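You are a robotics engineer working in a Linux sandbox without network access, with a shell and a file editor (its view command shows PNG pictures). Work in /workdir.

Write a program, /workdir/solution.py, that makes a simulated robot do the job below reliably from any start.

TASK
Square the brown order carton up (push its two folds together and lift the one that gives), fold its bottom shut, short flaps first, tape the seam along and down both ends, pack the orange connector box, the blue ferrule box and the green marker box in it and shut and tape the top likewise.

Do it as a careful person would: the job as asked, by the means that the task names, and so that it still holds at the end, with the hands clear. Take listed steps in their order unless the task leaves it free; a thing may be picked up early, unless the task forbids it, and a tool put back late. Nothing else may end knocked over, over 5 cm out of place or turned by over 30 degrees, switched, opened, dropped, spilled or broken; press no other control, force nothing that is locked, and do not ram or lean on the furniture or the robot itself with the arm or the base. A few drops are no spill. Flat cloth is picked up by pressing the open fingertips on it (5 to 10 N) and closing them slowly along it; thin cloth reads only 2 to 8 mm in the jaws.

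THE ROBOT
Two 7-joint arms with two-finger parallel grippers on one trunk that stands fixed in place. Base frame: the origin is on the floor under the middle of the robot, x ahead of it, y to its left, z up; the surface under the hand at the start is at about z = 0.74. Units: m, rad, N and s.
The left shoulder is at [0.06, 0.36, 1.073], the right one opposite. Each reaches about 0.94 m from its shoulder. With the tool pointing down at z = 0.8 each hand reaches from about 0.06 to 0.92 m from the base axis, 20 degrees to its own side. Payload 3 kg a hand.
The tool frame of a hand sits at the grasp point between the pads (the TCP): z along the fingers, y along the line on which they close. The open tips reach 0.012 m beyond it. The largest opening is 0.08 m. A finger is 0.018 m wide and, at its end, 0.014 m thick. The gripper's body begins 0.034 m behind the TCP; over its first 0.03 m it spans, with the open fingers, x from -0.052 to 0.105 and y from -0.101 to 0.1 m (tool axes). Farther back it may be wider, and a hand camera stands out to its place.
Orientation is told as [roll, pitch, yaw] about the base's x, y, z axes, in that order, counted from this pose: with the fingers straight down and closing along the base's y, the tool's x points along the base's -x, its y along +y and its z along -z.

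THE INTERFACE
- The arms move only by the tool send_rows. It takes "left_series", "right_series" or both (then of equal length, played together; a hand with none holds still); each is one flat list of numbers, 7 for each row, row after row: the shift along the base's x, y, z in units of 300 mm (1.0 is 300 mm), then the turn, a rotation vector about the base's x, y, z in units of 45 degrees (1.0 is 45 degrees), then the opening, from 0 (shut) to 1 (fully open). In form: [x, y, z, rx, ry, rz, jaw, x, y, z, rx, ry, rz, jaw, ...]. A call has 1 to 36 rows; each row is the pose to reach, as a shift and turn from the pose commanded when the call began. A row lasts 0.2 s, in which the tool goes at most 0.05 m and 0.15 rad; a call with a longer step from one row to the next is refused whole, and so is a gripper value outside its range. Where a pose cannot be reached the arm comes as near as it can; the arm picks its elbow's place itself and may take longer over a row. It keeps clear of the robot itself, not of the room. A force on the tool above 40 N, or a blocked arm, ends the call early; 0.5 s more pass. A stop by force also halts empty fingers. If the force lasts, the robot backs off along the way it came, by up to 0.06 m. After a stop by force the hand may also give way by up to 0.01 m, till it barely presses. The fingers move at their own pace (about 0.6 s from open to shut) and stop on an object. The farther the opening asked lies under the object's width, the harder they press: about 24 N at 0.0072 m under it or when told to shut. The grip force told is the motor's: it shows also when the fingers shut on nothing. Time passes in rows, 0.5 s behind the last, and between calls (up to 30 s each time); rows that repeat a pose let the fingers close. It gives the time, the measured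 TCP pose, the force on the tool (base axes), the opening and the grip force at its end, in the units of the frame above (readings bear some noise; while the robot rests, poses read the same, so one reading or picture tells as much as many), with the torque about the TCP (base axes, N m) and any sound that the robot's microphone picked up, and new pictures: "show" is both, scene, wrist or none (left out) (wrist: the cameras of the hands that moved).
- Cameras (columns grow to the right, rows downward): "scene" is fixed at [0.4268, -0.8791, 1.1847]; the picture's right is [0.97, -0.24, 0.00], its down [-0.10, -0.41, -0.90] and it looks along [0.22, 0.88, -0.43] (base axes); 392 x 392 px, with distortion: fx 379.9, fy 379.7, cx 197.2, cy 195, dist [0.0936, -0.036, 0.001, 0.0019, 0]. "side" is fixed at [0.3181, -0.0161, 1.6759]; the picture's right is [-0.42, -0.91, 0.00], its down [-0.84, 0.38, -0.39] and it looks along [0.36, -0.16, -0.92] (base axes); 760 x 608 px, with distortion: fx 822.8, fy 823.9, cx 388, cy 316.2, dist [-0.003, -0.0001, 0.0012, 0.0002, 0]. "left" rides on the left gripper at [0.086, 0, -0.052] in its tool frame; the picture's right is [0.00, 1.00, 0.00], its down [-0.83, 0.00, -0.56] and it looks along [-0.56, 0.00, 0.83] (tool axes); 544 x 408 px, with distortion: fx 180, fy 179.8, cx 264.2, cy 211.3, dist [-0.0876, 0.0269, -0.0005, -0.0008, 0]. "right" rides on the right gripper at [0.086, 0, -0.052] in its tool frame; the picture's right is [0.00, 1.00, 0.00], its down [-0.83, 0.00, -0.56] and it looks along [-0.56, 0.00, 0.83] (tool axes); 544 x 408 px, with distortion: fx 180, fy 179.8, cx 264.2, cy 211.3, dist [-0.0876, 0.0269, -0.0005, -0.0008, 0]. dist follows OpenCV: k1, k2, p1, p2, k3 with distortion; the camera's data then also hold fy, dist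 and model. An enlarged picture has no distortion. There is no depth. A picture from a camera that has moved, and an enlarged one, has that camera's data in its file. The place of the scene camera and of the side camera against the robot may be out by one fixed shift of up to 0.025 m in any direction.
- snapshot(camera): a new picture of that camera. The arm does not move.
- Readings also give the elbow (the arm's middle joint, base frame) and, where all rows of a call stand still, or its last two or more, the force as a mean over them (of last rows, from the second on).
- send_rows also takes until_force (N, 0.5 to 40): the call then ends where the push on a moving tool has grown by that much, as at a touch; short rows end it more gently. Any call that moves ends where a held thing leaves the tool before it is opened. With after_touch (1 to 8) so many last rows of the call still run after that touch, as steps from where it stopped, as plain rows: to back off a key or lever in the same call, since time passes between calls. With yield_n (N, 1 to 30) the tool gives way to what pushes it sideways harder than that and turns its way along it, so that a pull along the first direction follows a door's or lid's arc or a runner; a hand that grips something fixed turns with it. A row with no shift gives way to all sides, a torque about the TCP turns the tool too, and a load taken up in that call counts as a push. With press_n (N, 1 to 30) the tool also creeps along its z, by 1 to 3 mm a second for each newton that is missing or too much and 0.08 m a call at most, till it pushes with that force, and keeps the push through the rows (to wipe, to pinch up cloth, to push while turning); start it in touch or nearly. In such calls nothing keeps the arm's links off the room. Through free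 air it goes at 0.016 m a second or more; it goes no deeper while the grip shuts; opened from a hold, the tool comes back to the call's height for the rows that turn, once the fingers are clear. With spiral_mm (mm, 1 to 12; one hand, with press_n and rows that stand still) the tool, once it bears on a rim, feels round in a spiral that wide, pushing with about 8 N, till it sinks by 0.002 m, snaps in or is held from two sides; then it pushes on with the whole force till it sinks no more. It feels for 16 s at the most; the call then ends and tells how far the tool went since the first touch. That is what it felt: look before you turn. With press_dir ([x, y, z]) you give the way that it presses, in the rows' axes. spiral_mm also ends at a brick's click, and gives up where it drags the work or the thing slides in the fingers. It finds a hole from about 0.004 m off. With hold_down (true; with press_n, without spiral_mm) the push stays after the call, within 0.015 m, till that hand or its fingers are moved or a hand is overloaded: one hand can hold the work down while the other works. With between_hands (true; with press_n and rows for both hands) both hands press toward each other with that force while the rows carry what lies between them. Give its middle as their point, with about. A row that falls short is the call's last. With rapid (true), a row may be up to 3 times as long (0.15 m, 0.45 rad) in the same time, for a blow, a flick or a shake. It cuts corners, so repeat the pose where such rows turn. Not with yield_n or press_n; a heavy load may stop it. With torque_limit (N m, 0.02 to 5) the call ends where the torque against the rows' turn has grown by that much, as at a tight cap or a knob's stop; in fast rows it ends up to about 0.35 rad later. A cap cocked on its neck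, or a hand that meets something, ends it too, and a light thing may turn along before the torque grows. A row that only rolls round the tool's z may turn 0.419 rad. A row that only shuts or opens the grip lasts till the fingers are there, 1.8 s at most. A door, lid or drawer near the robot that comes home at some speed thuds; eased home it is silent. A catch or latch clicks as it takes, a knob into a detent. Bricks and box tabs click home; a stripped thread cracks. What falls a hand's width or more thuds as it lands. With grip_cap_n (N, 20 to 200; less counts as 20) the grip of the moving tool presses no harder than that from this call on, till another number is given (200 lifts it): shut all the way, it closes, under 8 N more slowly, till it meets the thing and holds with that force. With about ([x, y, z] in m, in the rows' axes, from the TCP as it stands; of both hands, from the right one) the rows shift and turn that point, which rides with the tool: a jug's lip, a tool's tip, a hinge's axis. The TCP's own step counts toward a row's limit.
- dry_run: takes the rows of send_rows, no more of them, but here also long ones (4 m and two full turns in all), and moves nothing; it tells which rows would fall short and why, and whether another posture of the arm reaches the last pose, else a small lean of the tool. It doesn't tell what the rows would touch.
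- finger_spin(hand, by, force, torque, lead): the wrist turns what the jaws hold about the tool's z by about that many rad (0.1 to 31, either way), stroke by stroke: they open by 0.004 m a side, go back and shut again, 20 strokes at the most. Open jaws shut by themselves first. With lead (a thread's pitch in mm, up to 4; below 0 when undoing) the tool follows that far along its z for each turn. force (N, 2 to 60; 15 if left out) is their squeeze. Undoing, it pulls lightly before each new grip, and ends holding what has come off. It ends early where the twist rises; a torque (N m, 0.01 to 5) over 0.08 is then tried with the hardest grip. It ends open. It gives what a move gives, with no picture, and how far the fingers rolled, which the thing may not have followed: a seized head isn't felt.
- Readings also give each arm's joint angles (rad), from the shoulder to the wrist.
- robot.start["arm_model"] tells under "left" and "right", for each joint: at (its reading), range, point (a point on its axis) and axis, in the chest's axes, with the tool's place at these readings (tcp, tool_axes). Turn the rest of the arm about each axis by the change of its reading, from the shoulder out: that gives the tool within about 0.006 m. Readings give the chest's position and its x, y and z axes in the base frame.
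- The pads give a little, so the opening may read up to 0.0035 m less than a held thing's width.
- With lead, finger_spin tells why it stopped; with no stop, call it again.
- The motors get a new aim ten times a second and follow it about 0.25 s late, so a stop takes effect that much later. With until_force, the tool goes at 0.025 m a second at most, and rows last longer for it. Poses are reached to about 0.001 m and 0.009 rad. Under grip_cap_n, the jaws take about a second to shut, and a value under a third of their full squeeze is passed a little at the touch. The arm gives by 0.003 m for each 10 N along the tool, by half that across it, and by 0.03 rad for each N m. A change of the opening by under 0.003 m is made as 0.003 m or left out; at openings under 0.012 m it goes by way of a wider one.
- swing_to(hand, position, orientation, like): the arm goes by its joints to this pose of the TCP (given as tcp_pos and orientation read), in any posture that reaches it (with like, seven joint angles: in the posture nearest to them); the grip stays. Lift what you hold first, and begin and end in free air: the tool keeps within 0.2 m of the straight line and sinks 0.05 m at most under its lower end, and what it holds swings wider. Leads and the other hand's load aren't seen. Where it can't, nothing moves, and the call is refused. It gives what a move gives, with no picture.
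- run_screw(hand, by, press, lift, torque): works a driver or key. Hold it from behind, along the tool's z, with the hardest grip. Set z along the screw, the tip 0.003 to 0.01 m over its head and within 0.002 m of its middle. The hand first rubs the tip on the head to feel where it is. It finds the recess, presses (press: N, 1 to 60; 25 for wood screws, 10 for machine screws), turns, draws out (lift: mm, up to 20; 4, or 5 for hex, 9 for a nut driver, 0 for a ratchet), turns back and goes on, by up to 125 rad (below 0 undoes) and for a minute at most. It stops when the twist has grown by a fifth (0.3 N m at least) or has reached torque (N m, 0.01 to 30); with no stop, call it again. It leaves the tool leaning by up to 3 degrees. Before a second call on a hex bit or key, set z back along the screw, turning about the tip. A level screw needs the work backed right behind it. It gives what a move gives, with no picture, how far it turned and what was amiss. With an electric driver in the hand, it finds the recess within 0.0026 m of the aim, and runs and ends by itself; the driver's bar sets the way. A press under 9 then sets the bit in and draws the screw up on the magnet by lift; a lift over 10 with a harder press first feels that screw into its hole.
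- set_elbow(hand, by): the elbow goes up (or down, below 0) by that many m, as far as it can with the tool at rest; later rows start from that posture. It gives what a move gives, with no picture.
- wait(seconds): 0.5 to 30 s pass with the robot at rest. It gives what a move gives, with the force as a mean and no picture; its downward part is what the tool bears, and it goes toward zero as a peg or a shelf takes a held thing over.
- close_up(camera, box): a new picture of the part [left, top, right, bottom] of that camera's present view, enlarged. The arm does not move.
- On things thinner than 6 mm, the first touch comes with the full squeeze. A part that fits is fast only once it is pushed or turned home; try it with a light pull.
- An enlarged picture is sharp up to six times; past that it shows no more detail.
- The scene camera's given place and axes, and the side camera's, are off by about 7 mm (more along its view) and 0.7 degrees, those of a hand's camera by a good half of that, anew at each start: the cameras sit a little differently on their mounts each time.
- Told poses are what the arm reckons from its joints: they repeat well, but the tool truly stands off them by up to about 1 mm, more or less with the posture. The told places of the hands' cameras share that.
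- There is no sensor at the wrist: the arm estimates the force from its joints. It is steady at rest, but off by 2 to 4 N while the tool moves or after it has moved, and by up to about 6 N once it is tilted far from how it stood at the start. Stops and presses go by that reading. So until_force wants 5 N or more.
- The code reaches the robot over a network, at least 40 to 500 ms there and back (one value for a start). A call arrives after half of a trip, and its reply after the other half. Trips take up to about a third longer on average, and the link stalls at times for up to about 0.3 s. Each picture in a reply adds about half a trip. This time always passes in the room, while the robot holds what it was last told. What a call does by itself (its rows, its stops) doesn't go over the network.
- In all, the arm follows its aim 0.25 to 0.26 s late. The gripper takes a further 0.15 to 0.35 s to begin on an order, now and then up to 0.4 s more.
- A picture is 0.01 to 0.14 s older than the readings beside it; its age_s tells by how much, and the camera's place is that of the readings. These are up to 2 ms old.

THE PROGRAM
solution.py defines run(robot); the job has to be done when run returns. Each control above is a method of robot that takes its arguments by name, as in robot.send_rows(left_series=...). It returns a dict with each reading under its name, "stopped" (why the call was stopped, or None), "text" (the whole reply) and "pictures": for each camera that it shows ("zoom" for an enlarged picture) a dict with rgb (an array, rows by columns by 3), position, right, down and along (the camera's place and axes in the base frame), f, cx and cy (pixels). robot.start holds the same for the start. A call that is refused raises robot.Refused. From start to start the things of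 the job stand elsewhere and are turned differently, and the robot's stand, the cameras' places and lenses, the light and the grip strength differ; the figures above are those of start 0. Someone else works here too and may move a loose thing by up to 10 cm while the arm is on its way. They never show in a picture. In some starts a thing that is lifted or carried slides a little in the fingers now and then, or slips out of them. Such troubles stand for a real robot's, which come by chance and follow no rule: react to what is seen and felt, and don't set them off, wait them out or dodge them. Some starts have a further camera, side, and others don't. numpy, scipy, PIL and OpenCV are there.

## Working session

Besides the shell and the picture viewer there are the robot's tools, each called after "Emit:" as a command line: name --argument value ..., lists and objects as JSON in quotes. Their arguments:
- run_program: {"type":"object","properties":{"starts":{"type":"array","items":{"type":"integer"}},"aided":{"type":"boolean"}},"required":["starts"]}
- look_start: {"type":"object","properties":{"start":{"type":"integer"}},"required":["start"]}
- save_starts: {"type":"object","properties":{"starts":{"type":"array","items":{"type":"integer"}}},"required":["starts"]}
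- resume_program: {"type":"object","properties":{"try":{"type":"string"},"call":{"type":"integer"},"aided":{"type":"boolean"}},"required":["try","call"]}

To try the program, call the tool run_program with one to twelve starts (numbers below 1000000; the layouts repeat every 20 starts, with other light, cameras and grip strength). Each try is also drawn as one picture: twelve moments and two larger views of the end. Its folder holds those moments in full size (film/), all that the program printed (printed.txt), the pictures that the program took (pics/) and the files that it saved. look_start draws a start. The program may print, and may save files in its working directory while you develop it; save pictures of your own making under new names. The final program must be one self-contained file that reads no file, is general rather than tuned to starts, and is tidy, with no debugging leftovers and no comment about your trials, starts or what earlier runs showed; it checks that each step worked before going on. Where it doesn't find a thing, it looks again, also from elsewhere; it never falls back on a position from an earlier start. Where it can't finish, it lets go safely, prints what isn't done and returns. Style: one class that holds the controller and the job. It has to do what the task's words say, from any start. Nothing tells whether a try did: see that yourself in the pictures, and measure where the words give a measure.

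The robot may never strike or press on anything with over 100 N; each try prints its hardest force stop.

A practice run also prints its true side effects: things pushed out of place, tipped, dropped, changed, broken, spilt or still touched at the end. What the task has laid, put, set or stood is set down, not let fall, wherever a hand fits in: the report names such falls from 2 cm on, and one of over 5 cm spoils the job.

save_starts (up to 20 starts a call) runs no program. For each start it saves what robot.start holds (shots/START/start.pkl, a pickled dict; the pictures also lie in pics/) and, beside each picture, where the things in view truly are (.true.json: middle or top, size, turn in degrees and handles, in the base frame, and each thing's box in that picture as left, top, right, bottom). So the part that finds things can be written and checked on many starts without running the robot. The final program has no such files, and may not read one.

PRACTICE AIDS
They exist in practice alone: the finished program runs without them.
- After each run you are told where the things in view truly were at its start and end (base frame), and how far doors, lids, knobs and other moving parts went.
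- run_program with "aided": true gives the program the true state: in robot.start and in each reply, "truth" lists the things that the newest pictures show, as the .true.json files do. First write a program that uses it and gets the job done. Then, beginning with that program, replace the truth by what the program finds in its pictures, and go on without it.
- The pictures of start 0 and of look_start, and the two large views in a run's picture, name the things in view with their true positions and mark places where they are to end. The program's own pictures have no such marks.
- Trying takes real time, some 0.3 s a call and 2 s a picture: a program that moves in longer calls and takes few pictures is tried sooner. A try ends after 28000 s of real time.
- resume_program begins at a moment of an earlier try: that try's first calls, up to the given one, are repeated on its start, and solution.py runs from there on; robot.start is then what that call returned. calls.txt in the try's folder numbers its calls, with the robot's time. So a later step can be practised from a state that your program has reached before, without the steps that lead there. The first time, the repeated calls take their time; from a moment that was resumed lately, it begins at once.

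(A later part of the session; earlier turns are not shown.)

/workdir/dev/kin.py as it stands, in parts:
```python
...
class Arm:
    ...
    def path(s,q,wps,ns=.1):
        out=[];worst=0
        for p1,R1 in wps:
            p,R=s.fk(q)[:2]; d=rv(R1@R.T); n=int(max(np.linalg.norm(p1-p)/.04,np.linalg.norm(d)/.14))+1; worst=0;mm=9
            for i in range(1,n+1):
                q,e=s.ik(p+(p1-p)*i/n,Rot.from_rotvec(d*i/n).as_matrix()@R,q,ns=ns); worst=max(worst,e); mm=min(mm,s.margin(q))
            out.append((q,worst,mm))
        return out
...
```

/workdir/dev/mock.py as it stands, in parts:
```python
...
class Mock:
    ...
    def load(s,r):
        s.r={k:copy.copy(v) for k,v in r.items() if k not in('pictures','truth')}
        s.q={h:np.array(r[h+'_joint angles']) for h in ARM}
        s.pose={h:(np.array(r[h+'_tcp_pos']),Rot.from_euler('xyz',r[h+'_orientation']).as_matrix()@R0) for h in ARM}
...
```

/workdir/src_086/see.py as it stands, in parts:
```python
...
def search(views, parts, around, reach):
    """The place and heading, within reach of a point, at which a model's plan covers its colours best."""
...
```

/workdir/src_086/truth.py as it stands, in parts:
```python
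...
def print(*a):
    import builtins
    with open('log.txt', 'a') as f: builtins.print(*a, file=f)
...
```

```bash
cd /workdir; cat runs/090_start190/log.txt | cut -c1-420; ls runs/090_start190/film
```

```text
    V0 survey cpu0.7 flat [ 0.505 -0.15 ] 7 gun [ 0.418 -0.596] 2 [0.622 0.146] 160 [0.42  0.073] 116 [0.447 0.199] 110 [-4.  1. -0.  3.  4.  5.] [1. 1. 1. 2. 1. 2.]
    V0 carton [0.501 0.121] 14.3 d[1. 1.] 1.3 [ 2. 90. 90. 90. 89.] cpu0.1
       flaps [90. 90. 90. 89.] 
    V0 handle 9.7 mm 2.5 deg
    V0 handle 11.0 mm 1.2 deg
taken
#1 t672 tape_along<go |r p[0.49  0.122 1.05 ] w22.0 g43 M[-0.1  0.1 -0.2] 
#2 t678 tape_along<go |r p[0.41  0.101 1.038] e[  0.3   0.4 -15.4] F[-0. -2.  5.] w22.0 g43 M[ 0.   0.2 -0.3] heard: rip, rip, rip 
#3 t686 tape_down<go |l p[0.64  0.156 0.86 ] |r p[0.255 0.062 0.976] e[-0.6 -0.3 -2.6] w22.0 g43 M[-0.2  0.2 -0.5] 
#4 t690 tape_down<go |l p[0.628 0.154 0.826] |r p[0.217 0.052 0.92 ] e[-0.3 -0.2 -2.9] w22.0 g43 M[-0.1  0.3 -0.2] 
#5 t691 tape_down<go |r p[0.217 0.052 0.914] w22.0 g44 M[-0.2  0.2 -0.4] 
#6 t697 tape_down<go |r p[0.225 0.055 0.877] e[8.7 3.4 0.3] F[-11.  -8.  -1.] w22.0 g42 M[-0.5  1.  -0.5] heard: rip, rip, rip 
#7 t698 tape_down<go |r p[0.284 0.07  0.95 ] e[-12.   -2.3  -8.6] F[-6. -4. -2.] w22.0 g43 M[-0.4  0.9 -0.4] right hand out of reach, approached as far as the arm can: row 5 (row 5: joint 6, 7 at its end (1 is at the shoulder); short by 0.017 m and 0.087 rad) 
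      TEXT t: 698.4 / left_tcp_pos: [0.6288, 0.1546, 0.8268] / left_orientation: [0.002, -0.788, -2.855] / left_contact_force: [0.5, 1.4, 0.7] / left_moment: [-0.29, -0.2, -0.06] / left_grip_width: 0.0801 / left_grasp_force: 0.1 / left_joint angles: [-0.143, 1.021, 0.541, 1.285, -0.033, 1.599, -2.517] / left_elbow: [0.3691, 0.362, 1.1782] / right_tcp_pos: [0.2839, 0.0698, 0.9502] / right_orientation: [1.586, 0.795, 0
#8 t699 tape_down<go |r p[0.281 0.068 0.949] e[-37.3  -9.4 -20. ] w22.0 g43 M[-0.4  0.7 -0.3] right hand out of reach, approached as far as the arm can: row 2 (row 2: joint 6, 7 at its end (1 is at the shoulder); short by 0.019 m and 0.105 rad) 
      TEXT t: 699.4 / left_tcp_pos: [0.6287, 0.1544, 0.8265] / left_orientation: [0.002, -0.788, -2.854] / left_contact_force: [-0.3, 1.4, 0.1] / left_moment: [-0.11, -0.22, 0.07] / left_grip_width: 0.0801 / left_grasp_force: 0.1 / left_joint angles: [-0.143, 1.021, 0.541, 1.285, -0.033, 1.599, -2.517] / left_elbow: [0.3691, 0.362, 1.1782] / right_tcp_pos: [0.2806, 0.0683, 0.949] / right_orientation: [1.594, 0.773, 0
#9 t700 tape_down<go |r p[0.282 0.07  0.95 ] e[-59.3 -13.9 -25.5] w22.0 g43 M[-0.4  0.7 -0.3] right hand out of reach, approached as far as the arm can: row 1 (row 1: joint 6, 7 at its end (1 is at the shoulder); short by 0.017 m and 0.105 rad) 
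      TEXT t: 700.2 / left_tcp_pos: [0.6287, 0.1544, 0.8265] / left_orientation: [0.002, -0.788, -2.854] / left_contact_force: [-0.3, 1.1, 0.3] / left_moment: [-0.08, -0.24, 0.07] / left_grip_width: 0.0801 / left_grasp_force: 0.0 / left_joint angles: [-0.143, 1.021, 0.541, 1.285, -0.033, 1.597, -2.517] / left_elbow: [0.3691, 0.362, 1.1782] / right_tcp_pos: [0.2817, 0.0696, 0.9505] / right_orientation: [1.593, 0.784, 
#10 t701 tape_down<go |l p[0.641 0.157 0.857] e[  0.8   0.1 -93.3] |r p[0.272 0.066 0.958] e[-136.2  140.4  -77.6] w22.0 g43 M[-0.4  0.3 -0.3] right hand out of reach, approached as far as the arm can: row 2 (row 2: joint 6, 7 at its end (1 is at the shoulder); short by 0.025 m and 0.105 rad) 
      TEXT t: 701.2 / left_tcp_pos: [0.6413, 0.1572, 0.8568] / left_orientation: [-0.001, -0.782, -2.849] / left_contact_force: [-2.3, 1.8, 1.8] / left_moment: [-0.1, -0.27, 0.22] / left_grip_width: 0.0801 / left_grasp_force: 0.1 / left_joint angles: [-0.138, 1.009, 0.546, 1.216, -0.028, 1.67, -2.505] / left_elbow: [0.368, 0.36, 1.1819] / right_tcp_pos: [0.2716, 0.0655, 0.9585] / right_orientation: [1.595, 0.869, 0.2
#11 t702 lay_gun_down<put_gun_back |r p[0.272 0.062 0.958] e[-111.4  676.3  162.2] w22.0 g43 M[-0.2  0.2 -0.3] right hand out of reach, approached as far as the arm can: row 1 (row 1: joint 6, 7 at its end (1 is at the shoulder); short by 0.026 m and 0.122 rad) 
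      TEXT t: 702.0 / left_tcp_pos: [0.6412, 0.1571, 0.8571] / left_orientation: [0.0, -0.784, -2.85] / left_contact_force: [-1.8, 1.9, 2.1] / left_moment: [-0.17, -0.09, 0.13] / left_grip_width: 0.0801 / left_grasp_force: 0.1 / left_joint angles: [-0.138, 1.011, 0.546, 1.215, -0.028, 1.672, -2.505] / left_elbow: [0.3681, 0.36, 1.181] / right_tcp_pos: [0.2719, 0.062, 0.9579] / right_orientation: [1.569, 0.865, 0.248]
#12 t703 lay_gun_down<put_gun_back |r p[0.273 0.047 0.953] e[-88.  526.4 147.1] w22.0 g42 M[-0.2  0.2 -0.5] right hand out of reach, approached as far as the arm can: row 2 (row 2: joint 6, 7 at its end (1 is at the shoulder); short by 0.017 m and 0.017 rad) 
      TEXT t: 703.4 / left_tcp_pos: [0.6413, 0.1571, 0.8571] / left_orientation: [0.0, -0.784, -2.85] / left_contact_force: [-1.9, 1.9, 2.0] / left_moment: [-0.17, -0.1, 0.13] / left_grip_width: 0.0801 / left_grasp_force: 0.0 / left_joint angles: [-0.138, 1.011, 0.546, 1.216, -0.028, 1.67, -2.505] / left_elbow: [0.3681, 0.36, 1.181] / right_tcp_pos: [0.273, 0.0473, 0.9528] / right_orientation: [1.569, 0.864, 0.239] /
#13 t704 lay_gun_down<put_gun_back |r p[0.273 0.037 0.95 ] e[-110.4  651.3  182.6] w22.0 g42 M[-0.2  0.3 -0.5] right hand out of reach, approached as far as the arm can: row 1 (row 1: joint 6, 7 at its end (1 is at the shoulder); short by 0.036 m and 0.017 rad) 
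      TEXT t: 704.5 / left_tcp_pos: [0.6413, 0.1572, 0.8571] / left_orientation: [0.0, -0.784, -2.85] / left_contact_force: [-2.4, 1.1, 1.5] / left_moment: [-0.02, -0.2, 0.1] / left_grip_width: 0.0801 / left_grasp_force: 0.0 / left_joint angles: [-0.14, 1.011, 0.546, 1.216, -0.028, 1.67, -2.505] / left_elbow: [0.3681, 0.36, 1.181] / right_tcp_pos: [0.2729, 0.037, 0.9503] / right_orientation: [1.56, 0.861, 0.225] / ri
#14 t706 lay_gun_down<put_gun_back |r p[0.273 0.026 0.949] e[-110.3  640.8   62.9] right hand out of reach, approached as far as the arm can: row 4 (row 4: joint 6, 7 at its end (1 is at the shoulder); short by 0.037 m and 0.087 rad) 
      TEXT t: 706.3 / left_tcp_pos: [0.6412, 0.1565, 0.8573] / left_orientation: [0.0, -0.782, -2.85] / left_contact_force: [-1.2, 0.9, 1.2] / left_moment: [-0.08, 0.09, 0.09] / left_grip_width: 0.0801 / left_grasp_force: 0.0 / left_joint angles: [-0.138, 1.011, 0.546, 1.215, -0.028, 1.672, -2.505] / left_elbow: [0.3681, 0.3589, 1.1808] / right_tcp_pos: [0.273, 0.0265, 0.9486] / right_orientation: [1.522, 0.848, 0.19
#15 t708 over_gun<gun_is_home |r p[0.272 0.022 0.948] e[-108.9  636.    11.5] right hand out of reach, approached as far as the arm can: row 1 (row 1: joint 6, 7 at its end (1 is at the shoulder); short by 0.041 m and 0.105 rad) 
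      TEXT t: 707.6 / left_tcp_pos: [0.641, 0.1571, 0.8572] / left_orientation: [0.0, -0.784, -2.85] / left_contact_force: [-0.9, 1.8, 1.1] / left_moment: [-0.25, -0.09, 0.02] / left_grip_width: 0.0801 / left_grasp_force: 0.0 / left_joint angles: [-0.14, 1.011, 0.546, 1.216, -0.028, 1.67, -2.505] / left_elbow: [0.3681, 0.3601, 1.1809] / right_tcp_pos: [0.2724, 0.0216, 0.9485] / right_orientation: [1.501, 0.838, 0.176
#17 t710 seek<find_gun |r p[0.271 0.022 0.981] e[-86.8 618.3 -99.1] right hand out of reach, approached as far as the arm can: row 1 (row 1: joint 6, 7 at its end (1 is at the shoulder); short by 0.011 m and 0.017 rad) heard: snap 
      TEXT t: 710.2 / left_tcp_pos: [0.6409, 0.1571, 0.8572] / left_orientation: [0.0, -0.784, -2.85] / left_contact_force: [-1.7, 1.1, 1.9] / left_moment: [-0.07, -0.15, 0.13] / left_grip_width: 0.0801 / left_grasp_force: 0.0 / left_joint angles: [-0.14, 1.011, 0.546, 1.215, -0.028, 1.672, -2.505] / left_elbow: [0.3681, 0.3601, 1.1809] / right_tcp_pos: [0.2709, 0.0221, 0.9809] / right_orientation: [1.499, 0.838, 0.1
#19 t714 seek<find_gun |r p[0.272 0.02  1.08 ] e[-266.1  616.7   -0.2] right hand out of reach, approached as far as the arm can: row 4 (row 4: the arm would meet the robot's body; short by 0.043 m and 0.105 rad) 
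      TEXT t: 713.5 / left_tcp_pos: [0.6408, 0.1572, 0.8571] / left_orientation: [0.0, -0.782, -2.85] / left_contact_force: [-1.2, 1.8, 1.5] / left_moment: [-0.08, 0.06, 0.1] / left_grip_width: 0.0801 / left_grasp_force: 0.0 / left_joint angles: [-0.14, 1.009, 0.546, 1.216, -0.028, 1.67, -2.506] / left_elbow: [0.3679, 0.3601, 1.182] / right_tcp_pos: [0.2716, 0.0205, 1.0798] / right_orientation: [1.497, 0.838, 0.166] 
#21 t716 seek<find_gun |r p[0.272 0.02  1.08 ] e[-85.9 496.7  -0.2] right hand out of reach, approached as far as the arm can: row 2 (row 2: the arm would meet the robot's body; short by 0.042 m and 0.14 rad) 
      TEXT t: 716.4 / left_tcp_pos: [0.6409, 0.1573, 0.8571] / left_orientation: [0.0, -0.784, -2.85] / left_contact_force: [-1.3, 1.9, 1.3] / left_moment: [-0.1, 0.08, 0.11] / left_grip_width: 0.0801 / left_grasp_force: 0.0 / left_joint angles: [-0.14, 1.009, 0.546, 1.216, -0.028, 1.67, -2.506] / left_elbow: [0.3679, 0.3601, 1.182] / right_tcp_pos: [0.2718, 0.0205, 1.0798] / right_orientation: [1.499, 0.838, 0.166] 
#23 t719 seek<find_gun |r p[0.272 0.02  1.08 ] e[-85.9 670.5  -0.2] right hand out of reach, approached as far as the arm can: row 2 (row 2: the arm would meet the robot's body; short by 0.045 m and 0.105 rad) 
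      TEXT t: 719.2 / left_tcp_pos: [0.6409, 0.1573, 0.8571] / left_orientation: [0.0, -0.784, -2.85] / left_contact_force: [-1.2, 2.0, 1.3] / left_moment: [-0.11, 0.08, 0.11] / left_grip_width: 0.0801 / left_grasp_force: 0.1 / left_joint angles: [-0.14, 1.009, 0.546, 1.216, -0.028, 1.67, -2.506] / left_elbow: [0.3679, 0.3601, 1.182] / right_tcp_pos: [0.2718, 0.0205, 1.0798] / right_orientation: [1.499, 0.838, 0.166]
#25 t722 seek<find_gun |r p[0.272 0.021 1.08 ] e[-28.1 616.9   0.5] right hand out of reach, approached as far as the arm can: row 2 (row 2: the arm would meet the robot's body; short by 0.047 m and 0.122 rad) 
      TEXT t: 722.1 / left_tcp_pos: [0.6409, 0.1573, 0.8571] / left_orientation: [0.0, -0.784, -2.85] / left_contact_force: [-1.0, 1.7, 1.0] / left_moment: [-0.09, 0.12, 0.09] / left_grip_width: 0.0801 / left_grasp_force: 0.1 / left_joint angles: [-0.14, 1.009, 0.546, 1.216, -0.028, 1.67, -2.506] / left_elbow: [0.3679, 0.3601, 1.1809] / right_tcp_pos: [0.2719, 0.0207, 1.0805] / right_orientation: [1.499, 0.838, 0.166
FAILED RuntimeError('lost sight of what the right hand was to take')
00_0s.png
01_27s.png
02_54s.png
03_92s.png
04_122s.png
05_162s.png
06_212s.png
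07_263s.png
08_339s.png
09_472s.png
10_593s.png
11_722s.png
```

View /workdir/runs/090_start190/film.png

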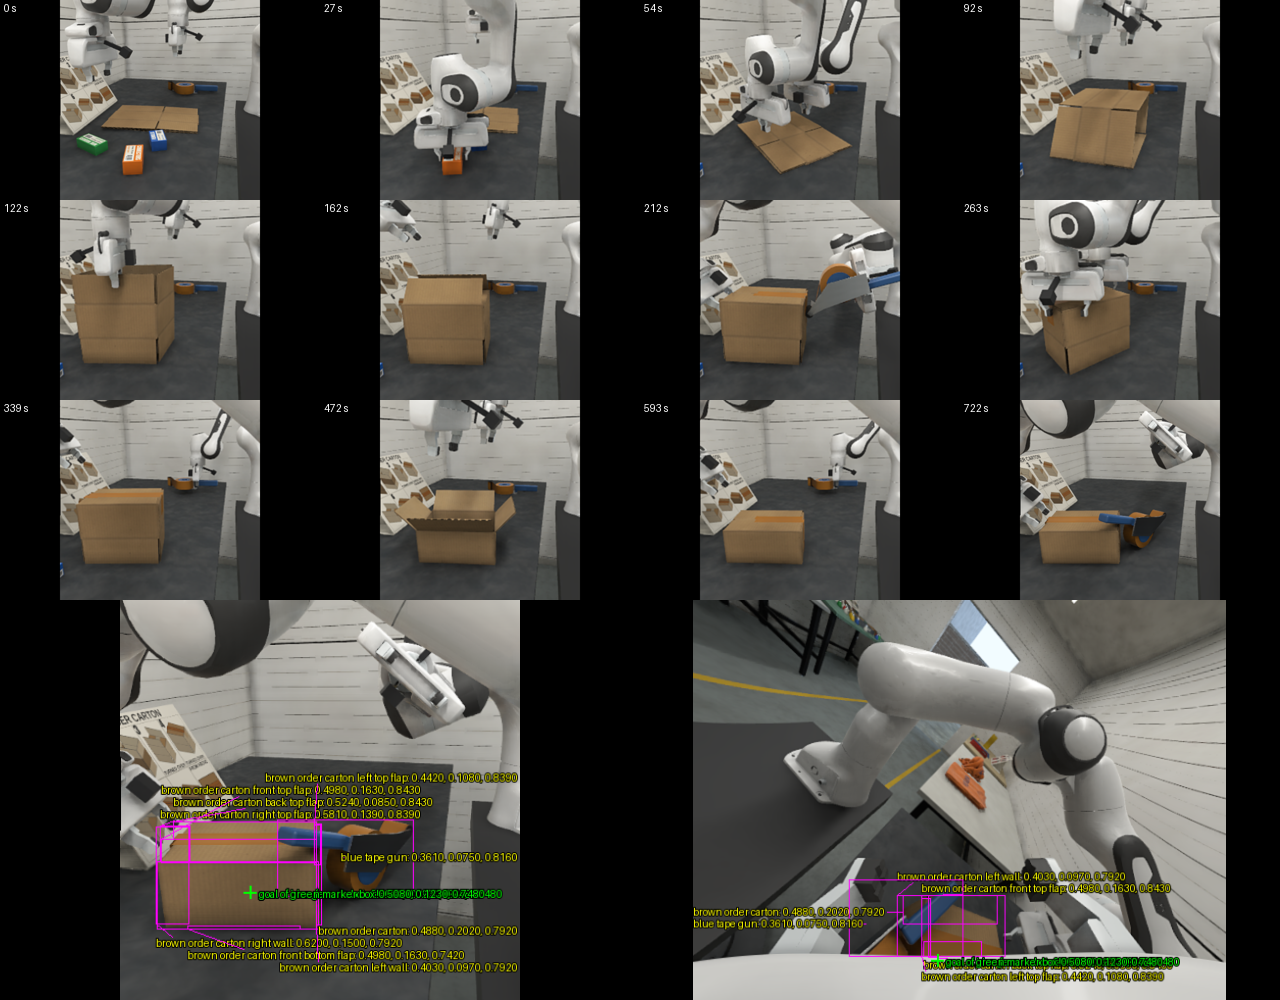

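```bash
cd /workdir; python - <<'E'
import pickle,glob,numpy as np,os,re
np.set_printoptions(precision=2,suppress=True,linewidth=170)
for i in range(0,12):
    n,r=pickle.load(open('runs/090_start190/rep/%d.pkl'%i,'rb')); print(i,n,np.array(r['right_joint angles']),np.array(r['right_elbow']))
r=pickle.load(open('runs/090_start190/rep/0.pkl','rb'))[1]
print(r.keys())
print([d for d in sorted(glob.glob('runs/*')) if os.path.exists(d+'/rep/200.pkl')][-40:])
r=pickle.load(open('shots/0/start.pkl','rb'))
for j in r['arm_model']['right']['joints'] if 'joints' in r['arm_model']['right'] else r['arm_model']['right']: print(j)
E
ls dev; cat dev/mock.py
```

```text
0 start [ 1.93 -1.23 -1.52  2.53  0.64  0.56  0.67] [ 0.24 -0.61  1.18]
1 send_rows [ 2.52 -1.34 -1.63  2.13  0.67  0.38  0.65] [ 0.36 -0.47  1.14]
2 send_rows [ 2.42 -1.38 -1.57  2.38  0.85  0.24  0.71] [ 0.35 -0.5   1.13]
3 send_rows [ 2.28 -1.74 -1.8   2.85  0.24 -0.18  0.09] [ 0.32 -0.54  1.  ]
4 send_rows [ 2.37 -1.72 -2.28  2.74 -1.21 -0.25  0.76] [ 0.32 -0.53  0.97]
5 send_rows [ 2.37 -1.72 -2.29  2.73 -1.22 -0.25  0.75] [ 0.32 -0.53  0.97]
6 send_rows [ 2.53 -1.68 -2.35  2.49 -1.72 -0.4   1.3 ] [ 0.35 -0.49  0.98]
7 send_rows [ 2.64 -1.39 -2.19  2.46 -1.61 -0.56  2.07] [ 0.37 -0.46  1.08]
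8 send_rows [ 2.64 -1.39 -2.2   2.45 -1.65 -0.57  2.08] [ 0.37 -0.46  1.08]
9 send_rows [ 2.64 -1.39 -2.19  2.45 -1.65 -0.57  2.09] [ 0.37 -0.45  1.08]
10 send_rows [ 2.62 -1.37 -2.18  2.52 -1.54 -0.57  2.06] [ 0.37 -0.46  1.09]
11 send_rows [ 2.62 -1.34 -2.19  2.54 -1.54 -0.57  2.07] [ 0.37 -0.46  1.1 ]
dict_keys(['stopped', 'text', 't', 'left_tcp_pos', 'left_orientation', 'left_contact_force', 'left_moment', 'left_grip_width', 'left_grasp_force', 'left_joint angles', 'left_elbow', 'right_tcp_pos', 'right_orientation', 'right_contact_force', 'right_moment', 'right_grip_width', 'right_grasp_force', 'right_joint angles', 'right_elbow', 'chest position', 'chest axes', 'taken', 'pictures', 'arm_model'])
['runs/058_start121', 'runs/058_start122', 'runs/067_start113', 'runs/067_start124', 'runs/067_start125', 'runs/067_start126', 'runs/067_start127', 'runs/067_start128', 'runs/067_start130', 'runs/067_start132', 'runs/067_start133', 'runs/067_start134', 'runs/068_start129', 'runs/069_start131', 'runs/070_start124', 'runs/071_start136', 'runs/071_start138', 'runs/071_start139', 'runs/071_start140', 'runs/071_start141', 'runs/071_start142', 'runs/071_start143', 'runs/071_start149', 'runs/071_start150', 'runs/071_start151', 'runs/073_start142', 'runs/074_start142', 'runs/075_start142', 'runs/076_start142', 'runs/077_start142', 'runs/078_start142', 'runs/079_start142', 'runs/080_start142', 'runs/081_start135', 'runs/081_start136', 'runs/081_start137', 'runs/081_start140', 'runs/081_start141', 'runs/081_start142', 'runs/081_start150']
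at
range
point
axis
slides
tcp
tool_axes
allstrips.py
base.py
cap.py
cap_038_start38.pkl
cut.py
e1.py
e2.py
e2_keep.py
ends.py
fake.py
from.py
g1.py
guns.py
ikfit.py
jump.py
kin.py
lay.py
mock.py
old
p1.py
p10.py
p1t.py
p2.py
p3.py
p4.py
p5.py
p6.py
p7.py
p8.py
p9.py
probe.py
r161.py
r190.py
ref.pkl
ref2.pkl
rep.py
replay.py
s0.py
s1.py
s2.py
s3.pkl
s3.py
s4.py
s5.py
s6.py
see_masks.py
slips.py
strips.py
sum.sh
t1.py
t10.py
t11.py
t12.py
t13.py
t14.py
t15.py
t16.py
t17.py
t18.py
t19.py
t2.py
t20.py
t21.py
t22.py
t23.py
t24.py
t25.py
t26.py
t27.py
t3.py
t30.py
t31.py
t4.py
t5.py
t6.py
t7.py
t8.py
t9.py
tv.py
vv.py
x1.py
x2.py
x3.py
x4.py
x5.py
y1.py
y2.py
y3.py
z1.py
z2.py
z3.py
z4.py
z5.py
z6.py
z7.py
z8.py
zoom.py
"""Kinematics-only stand-in: catches crashes, joint limits and near misses before a real try."""
import warnings; warnings.simplefilter("ignore")
import sys,os,json,glob,runpy,shutil,copy
sys.path.insert(0,'/workdir/dev')
from kin import *
TABLE=.74
LEAF={17:(.723,-.205,-90),9:(.777,-.247,-83),3:(.786,-.177,-101),16:(.8,-.28,-90),13:(.823,-.071,-95),10:(.857,-.126,-85)}
def leafd(P,L):
    Q=(P-A(L[0],L[1],TABLE))@rz(L[2]+90); x=np.abs(Q[:,0]); h=Q[:,2]
    t=np.clip(((x-.096)*-.096+h*.265)/(.096**2+.265**2),0,1); d=np.hypot(x-(.096-.096*t),h-.265*t)
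    ins=(x<.096-.362*h); d=np.where(ins,-d,d); b=np.abs(Q[:,1])-.21
    return np.where((d>0)&(b>0),np.hypot(d,b),np.maximum(d,b))
def spheres(h,q,gun):
    p,R,P,AX=ARM[h].fk(q); T=lambda *a:p+R@A(*a); g=lambda *a:p+R@R0@(A(*a)-A(-.037,-.017,0))
    S=[(P[3]+(P[4]-P[3])*t,.065,'fore') for t in(0,.3,.6)]+[(P[4],.06,'wr'),(P[4]+AX[5]*.07,.055,'wr+'),(P[4]-AX[5]*.07,.055,'wr-'),(T(0,0,-.26),.05,'l7'),(T(0,0,-.2),.05,'l7'),(T(0,0,-.14),.046,'fl')]
    S+=[(T(0,y,z),.024,'body') for y in(-.08,-.03,.03,.08) for z in(-.058,-.09)]+[(T(.1,0,-.062),.014,'cam'),(T(0,.047,0),.009,'tip'),(T(0,-.047,0),.009,'tip')]
    if gun: S+=[(g(.033,.01,0),.053,'roll'),(g(-.14,-.017,0),.02,'tail'),(g(-.1,-.017,0),.02,'tail'),(g(.14,-.05,0),.025,'nose'),(g(.14,0,0),.025,'nose')]
    return np.array([s[0] for s in S]),np.array([s[1] for s in S]),[s[2] for s in S]
ALL={}
class Refused(Exception): pass
class Mock:
    Refused=Refused
    def __init__(s,n):
        s.start=pickle.load(open('/workdir/shots/%d/start.pkl'%(n%20),'rb')); s.lay=n%20
        th={}
        for f in glob.glob('/workdir/shots/%d/pics/*.true.json'%(n%20)):
            for t in json.load(open(f))['things']: th[t['name']]=t
        s.start['truth']=list(th.values()); s.load(s.start); s.pics=s.start['pictures']; s.n=0
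    def load(s,r):
        s.r={k:copy.copy(v) for k,v in r.items() if k not in('pictures','truth')}
        s.q={h:np.array(r[h+'_joint angles']) for h in ARM}
        s.pose={h:(np.array(r[h+'_tcp_pos']),Rot.from_euler('xyz',r[h+'_orientation']).as_matrix()@R0) for h in ARM}
    def out(s,dt=0,pics={}):
        s.r['t']+=dt; s.r['text']='heard: rip snap'; s.r['stopped']=None; s.n+=1
        for h in ARM:
            p,R=s.pose[h]; s.r[h+'_tcp_pos']=list(p); s.r[h+'_orientation']=list(Rot.from_matrix(R@R0.T).as_euler('xyz')); s.r[h+'_joint angles']=list(s.q[h])
        return dict(s.r,pictures=pics)
    def label(s):
        f=sys._getframe(2); out=[]
        while f and len(out)<2:
            n=f.f_code.co_name
            if n not in('move','move_both','carry','send','run','call','<module>','repeat','<genexpr>','reach'): out.append(n)
            f=f.f_back
        return '<'.join(out)
    def send_rows(s,**kw):
        ser={h:np.array(kw[h+'_series']).reshape(-1,7) for h in ARM if h+'_series' in kw}; n=len(next(iter(ser.values())))
        assert n<=36,'too many rows'; base=dict(s.pose); W={}; lab=s.label()
        def bad(k,v,lim,*info):
            if v<lim and v<W.get(k,(9,))[0]: W[k]=(v,)+info
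        for i in range(n):
            for h,rows in ser.items():
                r=rows[i]; dR=Rot.from_rotvec(r[3:6]*np.pi/4).as_matrix(); p=base[h][0]+r[:3]*.3; R=dR@base[h][1]
                if 'about' in kw: M=base['right'][0]+kw['about']; p=M+r[:3]*.3+dR@(base[h][0]-M)
                assert np.linalg.norm(p-s.pose[h][0])<.0501 and np.linalg.norm(rv(R@s.pose[h][1].T))<.1501 and 0<=r[6]<=1,'row too long'
                s.q[h],e=ARM[h].ik(p,R,s.q[h],ns=.1); s.pose[h]=(p,R); s.r[h+"_grip_width"]=r[6]*.08 if r[6] else(.049 if h=='left' and 'gun' not in lab else .022)
                bad(h+' margin',ARM[h].margin(s.q[h]) if e<1e-3 else -e,.12,i,s.q[h].round(1),p.round(2))
            S={h:spheres(h,s.q[h],h=='right' and s.r['right_grip_width']==.022 and 'flat' not in lab) for h in ARM}
            for h in ser:
                P,r,nm=S[h]
                for k,L in LEAF.items():
                    if k==s.lay or not any(w in lab for w in('survey','flat','box','gun','clear')) and 'tape_' not in lab or ('tape_' in lab and P[-1,1]>-.1):
                        d=leafd(P,L)-r; bad(h+' leaf',d.min(),.025,i,k,nm[d.argmin()])
                d=np.where([k in('tip','roll','nose','tail') for k in nm],9,P[:,2]-r-TABLE); bad(h+' table',d.min(),.008,i,nm[d.argmin()])
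                if any(w in lab for w in('pass_gun','gun_is_home','lay_gun','over_gun','take_gun','minding','seek')) and not('tape_near' in lab and h=='left'):
                    Q=np.abs((P-A(.5,.12,TABLE))@rz(12))-A(.116,.086,float(os.environ.get('CH',.245))); d=np.linalg.norm(Q.clip(0),axis=1)+np.minimum(Q.max(1),0)-r; bad(h+' carton',d.min(),.06,i,nm[d.argmin()],P[d.argmin()].round(2),s.q[h].round(1))
                d=np.hypot(P[:,0]+.05,P[:,1])-.025-r; bad(h+' mast',d.min(),.03,i,nm[d.argmin()])
                bad(h+' elbow',ARM[h].fk(s.q[h])[2][3][2]-1,.17,i,s.q[h].round(1))
            D=np.linalg.norm(S['left'][0][:,None]-S['right'][0][None],axis=2)-S['left'][1][:,None]-S['right'][1][None]; a,b=np.unravel_index(D.argmin(),D.shape)
            bad('spheres',D.min(),.03,i,S['left'][2][a],S['right'][2][b])
            g=gap(s.q['left'],s.q['right']); bad('arms',g[0],.03,i,*g[1:])
        for k,w in W.items():
            key=(lab.split('<')[0],k)
            if w[0]<ALL.get(key,(9,))[0]: ALL[key]=(w[0],'L%d #%d row %s'%(s.lay,s.n+1,' '.join(map(str,w[1:]))))
        if os.environ.get('V') and os.environ['V'] in lab: sys.stdout.write('#%d %s %s\n'%(s.n+1,lab,' '.join(h[0]+str(s.q[h].round(1)) for h in ser)))
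        return s.out(n*.2+.8)
    def swing_to(s,hand,position,orientation,like=None):
        R=Rot.from_euler('xyz',orientation).as_matrix()@R0; p=np.array(position)
        q,e=ARM[hand].ik(p,R,np.array(like) if like else s.q[hand],it=100,ns=0)
        for _ in range(15 if like else 0): q,e=ARM[hand].ik(p,R,q+.4*(np.array(like)-q))
        s.swings=getattr(s,'swings',0)+1; q0=s.q[hand]; s.q[hand]=q; s.pose[hand]=(p,R)
        if os.environ.get('V') and os.environ['V'] in s.label(): sys.stdout.write('#%d swing %s %s %s\n'%(s.n+1,hand,q0.round(1),q.round(1)))
        if e>1e-3: sys.stdout.write('MOCK swing fails %s %s %s %s %s %.3f\n'%(s.label(),hand,p.round(2),q0.round(1),q.round(1),e))
        return s.out(3)
    def set_elbow(s,**kw): return s.out(2)
    def wait(s,seconds): return s.out(seconds)
    def pic(s,c):
        p=dict(s.pics.get(c,s.pics['scene']))
        if c in ARM:
            t,R=s.pose[c]; p.update(position=t+R@CAM,right=R[:,1],down=R@A(-.83,0,-.56),along=R@CAMDIR)
        return p
    def snapshot(s,camera): return s.out(.3,{camera:s.pic(camera)})
    def close_up(s,camera,box): return s.out(.3,{'zoom':s.pic(camera)})
for n in map(int,sys.argv[1:]):
    d='/tmp/mock/0_start%d'%n; shutil.rmtree(d,ignore_errors=True); os.makedirs(d); os.chdir(d)
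    m=Mock(n); runpy.run_path('/workdir/solution.py')['run'](m); t=open('log.txt').read() if os.path.exists('log.txt') else ''
    sys.stdout.write('mock %d: calls %d, t %.0f swings %d %s\n'%(n,m.n,m.r['t'],getattr(m,'swings',0),t[t.index('Traceback'):] if 'Traceback' in t else '')); shutil.rmtree('rep'); shutil.rmtree('views',ignore_errors=True)
for k,v in ALL.items(): sys.stdout.write(' '.join(('%s %s %.3f %s'%(*k,*v)).split())+'\n')
```

```bash
cd /workdir; cat dev/kin.py; python - <<'E'
import pickle,glob,numpy as np,os,re
np.set_printoptions(precision=2,suppress=True,linewidth=200)
r=pickle.load(open('shots/0/start.pkl','rb')); print(r['arm_model']['right']['range'])
for d in ['runs/081_start135','runs/081_start150']:
    L=[l for l in open(d+'/log.txt') if l.startswith('#')]
    k=0
    for l in L:
        if re.search('tape_along|tape_down|bring_gun|take_gun|over_gun',l):
            i=int(l.split()[0][1:]); n,r=pickle.load(open(d+'/rep/%d.pkl'%i,'rb'))
            k+=1
            if k<34: print(d[-3:],i,l.split()[2][:22],np.array(r['right_joint angles']),np.array(r['right_tcp_pos']))
E
```

```text
import numpy as np, pickle, glob, sys
sys.path.insert(0,'/workdir/dev')
from scipy.spatial.transform import Rotation as Rot
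exec(open('/workdir/dev/base.py').read().split('_print=print')[0])
S=pickle.load(open('/workdir/shots/18/start.pkl','rb'))
CH=np.array([0,0,1.073])
def rod(a,t):
    K=np.array([[0,-a[2],a[1]],[a[2],0,-a[0]],[-a[1],a[0],0]]); return np.eye(3)+np.sin(t)*K+(1-np.cos(t))*K@K
class Arm:
    def __init__(s,h):
        m=S['arm_model'][h]; s.h=h
        s.q0=np.array(m['at']); s.lim=np.array(m['range']); s.P=np.array(m['point'])+CH; s.ax=np.array([unit(a) for a in m['axis']])
        s.tcp=np.array(m['tcp'])+CH; s.T=np.array(m['tool_axes']).T
    def fk(s,q):
        R=np.eye(3); t=np.zeros(3); P=[];AX=[]
        for i in range(7):
            p=R@s.P[i]+t; a=R@s.ax[i]; P.append(p); AX.append(a)
            Ri=rod(a,q[i]-s.q0[i]); R=Ri@R; t=Ri@(t-p)+p
        return R@s.tcp+t,R@s.T,np.array(P),np.array(AX)
    def ik(s,p,R,q,it=40,ns=0.):
        q=q.copy()
        for k in range(it):
            pp,RR,P,AX=s.fk(q); e=np.r_[p-pp,rv(R@RR.T)*.3]
            if np.abs(e).max()<2e-4 and k>1: break
            J=np.r_[np.cross(AX,pp-P).T,AX.T*.3]
            w=np.ones(7)
            for _ in range(3):
                Jw=J*w; Ji=Jw.T@np.linalg.inv(Jw@Jw.T+1e-4*np.eye(6)); dq=w*(Ji@e)
                if ns:
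                    m=np.minimum(q-s.lim[:,0],s.lim[:,1]-q); g=np.sign(s.lim.mean(1)-q)*np.maximum(0,.5-m)
                    dq+=ns*w*((np.eye(7)-Ji@Jw)@g)
                bad=((q+dq<s.lim[:,0])|(q+dq>s.lim[:,1]))&(w>0)
                if not bad.any(): break
                w[bad]=0
            q=np.clip(q+dq*min(1,.3/max(1e-9,np.abs(dq).max())),s.lim[:,0],s.lim[:,1])
        return q,np.linalg.norm(e)
    def path(s,q,wps,ns=.1):
        out=[];worst=0
        for p1,R1 in wps:
            p,R=s.fk(q)[:2]; d=rv(R1@R.T); n=int(max(np.linalg.norm(p1-p)/.04,np.linalg.norm(d)/.14))+1; worst=0;mm=9
            for i in range(1,n+1):
                q,e=s.ik(p+(p1-p)*i/n,Rot.from_rotvec(d*i/n).as_matrix()@R,q,ns=ns); worst=max(worst,e); mm=min(mm,s.margin(q))
            out.append((q,worst,mm))
        return out
    def margin(s,q): return np.minimum(q-s.lim[:,0],s.lim[:,1]-q).min()
    def sols(s,p,R,n=30,seed=0):
        rng=np.random.default_rng(seed); out=[]
        for i in range(n):
            q,e=s.ik(p,R,rng.uniform(s.lim[:,0],s.lim[:,1])*.6+.4*s.q0,it=80,ns=.3)
            if e<1e-3: out.append(q)
        return sorted(out,key=lambda q:-s.margin(q))
ARM={h:Arm(h) for h in('left','right')}
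if __name__=='__main__':
    prev=None
    for i in range(0,40):
        try: n,r=pickle.load(open('/workdir/runs/016_start18/rep/%d.pkl'%i,'rb'))
        except: break
        if 'left_tcp_pos' not in r: continue
        for h in('left','right'):
            q=np.array(r[h+'_joint angles']); p=np.array(r[h+'_tcp_pos']); R=Rot.from_euler('xyz',r[h+'_orientation']).as_matrix()@R0
            if prev and np.abs(q-prev[h]).max()>.02:
                qq=ARM[h].path(prev[h],[(p,R)])[0][0]
                print(i,h[0],q.round(2),(qq-q).round(2),(ARM[h].fk(q)[0]-p).round(4))
        prev={h:np.array(r[h+'_joint angles']) for h in('left','right')}
def segd(a,b,c,d):
    u=b-a;v=d-c;w=a-c;A_=u@u+1e-12;B=u@v;C=v@v+1e-12;D=u@w;E=v@w;den=A_*C-B*B
    s=np.clip((B*E-C*D)/den,0,1) if den>1e-12 else 0.; t=np.clip((B*s+E)/C,0,1); s=np.clip((B*t-D)/A_,0,1)
    return np.linalg.norm(w+s*u-t*v)
def caps(h,q):
    p,R,P,AX=ARM[h].fk(q); T=lambda *a:p+R@A(*a)
    return {'fore':(P[3],P[4],.07),'wrist':(P[4],P[6]+R[:,2]*-.107,.07),'fl':(T(0,0,-.21),T(0,0,-.11),.055),'body':(T(0,-.08,-.07),T(0,.08,-.07),.035),'cam':(T(.03,0,-.09),T(.095,0,-.06),.02),'fing':(T(0,-.04,0),T(0,.04,0),.012)}
def gap(ql,qr):
    L,Rr=caps('left',ql),caps('right',qr)
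    return min((segd(a[0],a[1],b[0],b[1])-a[2]-b[2],i,j) for i,a in L.items() for j,b in Rr.items())
CAM=A(0.086,0,-0.052); CAMDIR=A(-0.56,0,0.83)
[[-2.86234, 2.86234], [-1.72788, 1.72788], [-2.86234, 2.86234], [0.10472, 3.03687], [-2.86234, 2.86234], [-0.57596, 3.12414], [-3.64774, 2.07694]]
135 94 over_gun<take_gun [ 0.81 -0.17 -1.12  2.54 -0.23  0.68 -0.3 ] [ 0.49 -0.49  0.94]
135 96 take_gun<bring_gun [ 0.59  0.36 -0.78  2.52  0.64  0.43 -0.93] [ 0.49 -0.49  0.82]
135 97 take_gun<bring_gun [ 0.41  0.51 -0.56  2.46  0.86  0.35 -1.09] [ 0.49 -0.49  0.77]
135 98 grip_gun<take_gun [ 0.41  0.51 -0.56  2.46  0.85  0.35 -1.08] [ 0.49 -0.49  0.77]
135 100 bring_gun<tape_near_ha [ 1.2  -0.16 -0.97  2.73 -0.28  0.52  0.3 ] [ 0.44 -0.25  0.89]
135 102 bring_gun<tape_near_ha [ 1.66 -0.71 -1.21  2.52  1.23  0.91  0.48] [ 0.43 -0.05  1.14]
135 104 tape_along<tape_near_h [ 2.5  -0.63 -1.71  2.11  1.44  0.79  0.42] [0.48 0.12 1.13]
135 105 tape_along<tape_near_h [ 2.27 -0.62 -1.47  2.35  1.6   0.74  0.52] [0.4  0.1  1.11]
135 106 tape_down<tape_near_ha [ 2.04 -0.62 -1.18  2.75  1.98  0.77 -0.69] [0.24 0.07 1.05]
135 107 tape_down<tape_near_ha [ 2.15 -0.44 -1.29  2.83  2.1   0.99 -1.19] [0.2  0.06 1.  ]
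135 108 tape_down<tape_near_ha [ 2.18 -0.41 -1.32  2.83  2.09  1.02 -1.2 ] [0.2  0.06 0.99]
135 109 tape_down<tape_near_ha [ 2.59 -0.32 -1.78  2.78  2.06  1.17 -1.21] [0.22 0.06 0.95]
135 110 tape_down<tape_near_ha [ 2.15 -0.43 -1.36  2.65  1.92  0.95 -0.34] [0.29 0.08 1.04]
135 111 tape_down<tape_near_ha [ 1.53 -0.76 -1.19  2.66  1.21  0.93  0.3 ] [ 0.39 -0.08  1.11]
135 115 over_gun<gun_is_home [ 0.85 -0.16 -1.15  2.53 -0.24  0.69 -0.29] [ 0.49 -0.49  0.94]
135 140 over_gun<take_gun [ 0.7  -0.1  -1.    2.52 -0.14  0.68 -0.38] [ 0.5  -0.49  0.94]
135 142 take_gun<bring_gun [ 0.68  0.23 -0.91  2.53  0.39  0.49 -0.75] [ 0.5  -0.49  0.86]
135 143 take_gun<bring_gun [ 0.54  0.35 -0.74  2.51  0.58  0.44 -0.89] [ 0.5  -0.49  0.82]
135 144 take_gun<bring_gun [ 0.37  0.5  -0.53  2.45  0.79  0.35 -1.04] [ 0.5  -0.49  0.77]
135 145 grip_gun<take_gun [ 0.37  0.5  -0.53  2.45  0.79  0.35 -1.04] [ 0.5  -0.49  0.77]
135 147 bring_gun<tape_near_ha [ 1.1  -0.14 -0.86  2.73 -0.22  0.51  0.25] [ 0.44 -0.25  0.89]
135 149 bring_gun<tape_near_ha [ 1.53 -0.37 -1.19  2.43  1.39  1.26  0.43] [ 0.45 -0.05  1.14]
135 151 tape_along<tape_near_h [ 1.59  0.42 -1.15  2.09  2.02  1.65  0.55] [0.49 0.12 1.13]
135 152 tape_along<tape_near_h [ 1.71  0.05 -1.1   2.33  1.86  1.37  0.64] [0.41 0.1  1.11]
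135 153 tape_down<tape_near_ha [ 1.68 -0.35 -0.88  2.76  1.95  1.07 -0.53] [0.26 0.06 1.05]
135 154 tape_down<tape_near_ha [ 1.69 -0.19 -0.87  2.85  2.06  1.24 -1.02] [0.22 0.05 1.  ]
135 155 tape_down<tape_near_ha [ 1.7  -0.16 -0.87  2.85  2.07  1.27 -1.04] [0.22 0.05 0.99]
135 156 tape_down<tape_near_ha [ 1.67  0.1  -0.87  2.79  2.11  1.5  -1.02] [0.23 0.05 0.95]
135 157 tape_down<tape_near_ha [ 1.6  -0.1  -0.89  2.64  1.94  1.27 -0.2 ] [0.3  0.07 1.04]
135 158 tape_down<tape_near_ha [ 1.35 -0.39 -1.09  2.56  1.36  1.3   0.23] [ 0.41 -0.08  1.11]
135 162 over_gun<gun_is_home [ 0.7  -0.12 -1.    2.54 -0.17  0.67 -0.34] [ 0.49 -0.49  0.94]
135 239 over_gun<take_gun [ 0.23 -0.07 -0.52  2.53 -0.04  0.67 -0.43] [ 0.5  -0.49  0.94]
135 241 take_gun<bring_gun [ 0.17  0.27 -0.41  2.53  0.31  0.37 -0.69] [ 0.5  -0.49  0.82]
150 88 over_gun<take_gun [ 0.51 -0.49 -1.24  2.63 -0.67  0.81 -0.22] [ 0.38 -0.62  0.94]
150 90 take_gun<bring_gun [ 1.23 -0.41 -2.06  2.63 -0.88  0.47 -0.09] [ 0.38 -0.61  0.82]
150 91 take_gun<bring_gun [ 1.45 -0.56 -2.34  2.55 -1.16  0.43  0.12] [ 0.38 -0.61  0.77]
150 92 grip_gun<take_gun [ 1.45 -0.56 -2.34  2.55 -1.16  0.43  0.11] [ 0.38 -0.61  0.77]
150 94 bring_gun<tape_near_ha [ 1.41 -0.24 -1.21  2.72 -0.43  0.56  0.55] [ 0.44 -0.25  0.89]
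150 96 bring_gun<tape_near_ha [ 1.84 -1.17 -1.28  2.59  0.81  0.52  0.73] [ 0.42 -0.04  1.14]
150 98 tape_along<tape_near_h [ 2.48 -1.18 -1.48  2.18  0.88  0.32  0.66] [0.47 0.12 1.13]
150 99 tape_along<tape_near_h [ 2.4  -1.25 -1.37  2.4   1.1   0.16  0.7 ] [0.39 0.11 1.12]
150 100 tape_down<tape_near_ha [ 2.41 -1.67 -1.56  2.92  0.2  -0.41  0.41] [0.23 0.07 1.06]
150 101 tape_down<tape_near_ha [ 2.47 -1.65 -1.92  2.97 -0.33 -0.53  0.22] [0.19 0.06 1.  ]
150 102 tape_down<tape_near_ha [ 2.47 -1.65 -1.94  2.97 -0.34 -0.52  0.2 ] [0.19 0.06 0.99]
150 103 tape_down<tape_near_ha [ 2.38 -1.73 -2.01  2.85 -0.37 -0.31  0.17] [0.24 0.07 0.96]
150 104 tape_down<tape_near_ha [ 2.38 -1.63 -1.63  2.74  0.06 -0.2   0.74] [0.31 0.09 1.04]
150 105 tape_down<tape_near_ha [ 2.39 -1.62 -1.58  2.68  0.15 -0.14  0.84] [0.33 0.09 1.05]
150 106 tape_down<tape_near_ha [ 2.4  -1.59 -1.55  2.61  0.23 -0.08  0.94] [0.35 0.1  1.06]
150 107 tape_down<tape_near_ha [ 1.74 -1.52 -1.42  2.8   0.16  0.38  1.03] [ 0.38 -0.07  1.12]
150 114 over_gun<gun_is_home [-0.08 -0.21 -0.61  2.65 -0.2   0.67 -0.56] [ 0.38 -0.62  0.94]
150 136 over_gun<take_gun [ 0.33 -0.32 -1.04  2.64 -0.41  0.71 -0.41] [ 0.38 -0.62  0.94]
150 138 take_gun<bring_gun [ 0.32  0.29 -0.87  2.64  0.64  0.39 -1.17] [ 0.38 -0.62  0.82]
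150 139 take_gun<bring_gun [ 0.08  0.46 -0.57  2.56  0.93  0.31 -1.4 ] [ 0.38 -0.62  0.77]
150 140 grip_gun<take_gun [ 0.08  0.46 -0.57  2.56  0.94  0.3  -1.39] [ 0.38 -0.62  0.77]
150 142 bring_gun<tape_near_ha [ 0.94 -0.07 -1.24  2.85 -0.21  0.33 -0.13] [ 0.41 -0.45  0.85]
150 148 over_gun<gun_is_home [ 0.01 -0.27 -0.46  2.74 -0.19  0.66 -0.48] [ 0.41 -0.52  0.94]
150 150 over_gun<take_gun [ 0.01 -0.28 -0.46  2.74 -0.2   0.66 -0.49] [ 0.41 -0.52  0.94]
150 152 take_gun<gun_is_home [ 0.06  0.13 -0.44  2.75  0.21  0.28 -0.78] [ 0.41 -0.52  0.82]
150 153 take_gun<gun_is_home [-0.12  0.33 -0.19  2.69  0.48  0.13 -0.99] [ 0.41 -0.52  0.77]
150 154 grip_gun<take_gun [-0.12  0.33 -0.19  2.7   0.49  0.13 -0.99] [ 0.41 -0.52  0.77]
150 159 over_gun<gun_is_home [-0.12 -0.22 -0.58  2.67 -0.2   0.67 -0.58] [ 0.38 -0.62  0.94]
150 170 over_gun<take_gun [ 0.35 -0.37 -1.07  2.65 -0.49  0.73 -0.36] [ 0.38 -0.61  0.94]
150 172 take_gun<bring_gun [ 0.29  0.26 -0.84  2.67  0.59  0.36 -1.15] [ 0.38 -0.61  0.82]
150 173 take_gun<bring_gun [ 0.03  0.44 -0.53  2.58  0.91  0.27 -1.39] [ 0.38 -0.61  0.77]
150 174 grip_gun<take_gun [ 0.03  0.43 -0.52  2.59  0.91  0.27 -1.39] [ 0.38 -0.61  0.77]
150 176 bring_gun<tape_near_ha [ 0.97 -0.13 -0.72  2.74 -0.17  0.51  0.36] [ 0.44 -0.25  0.89]
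```

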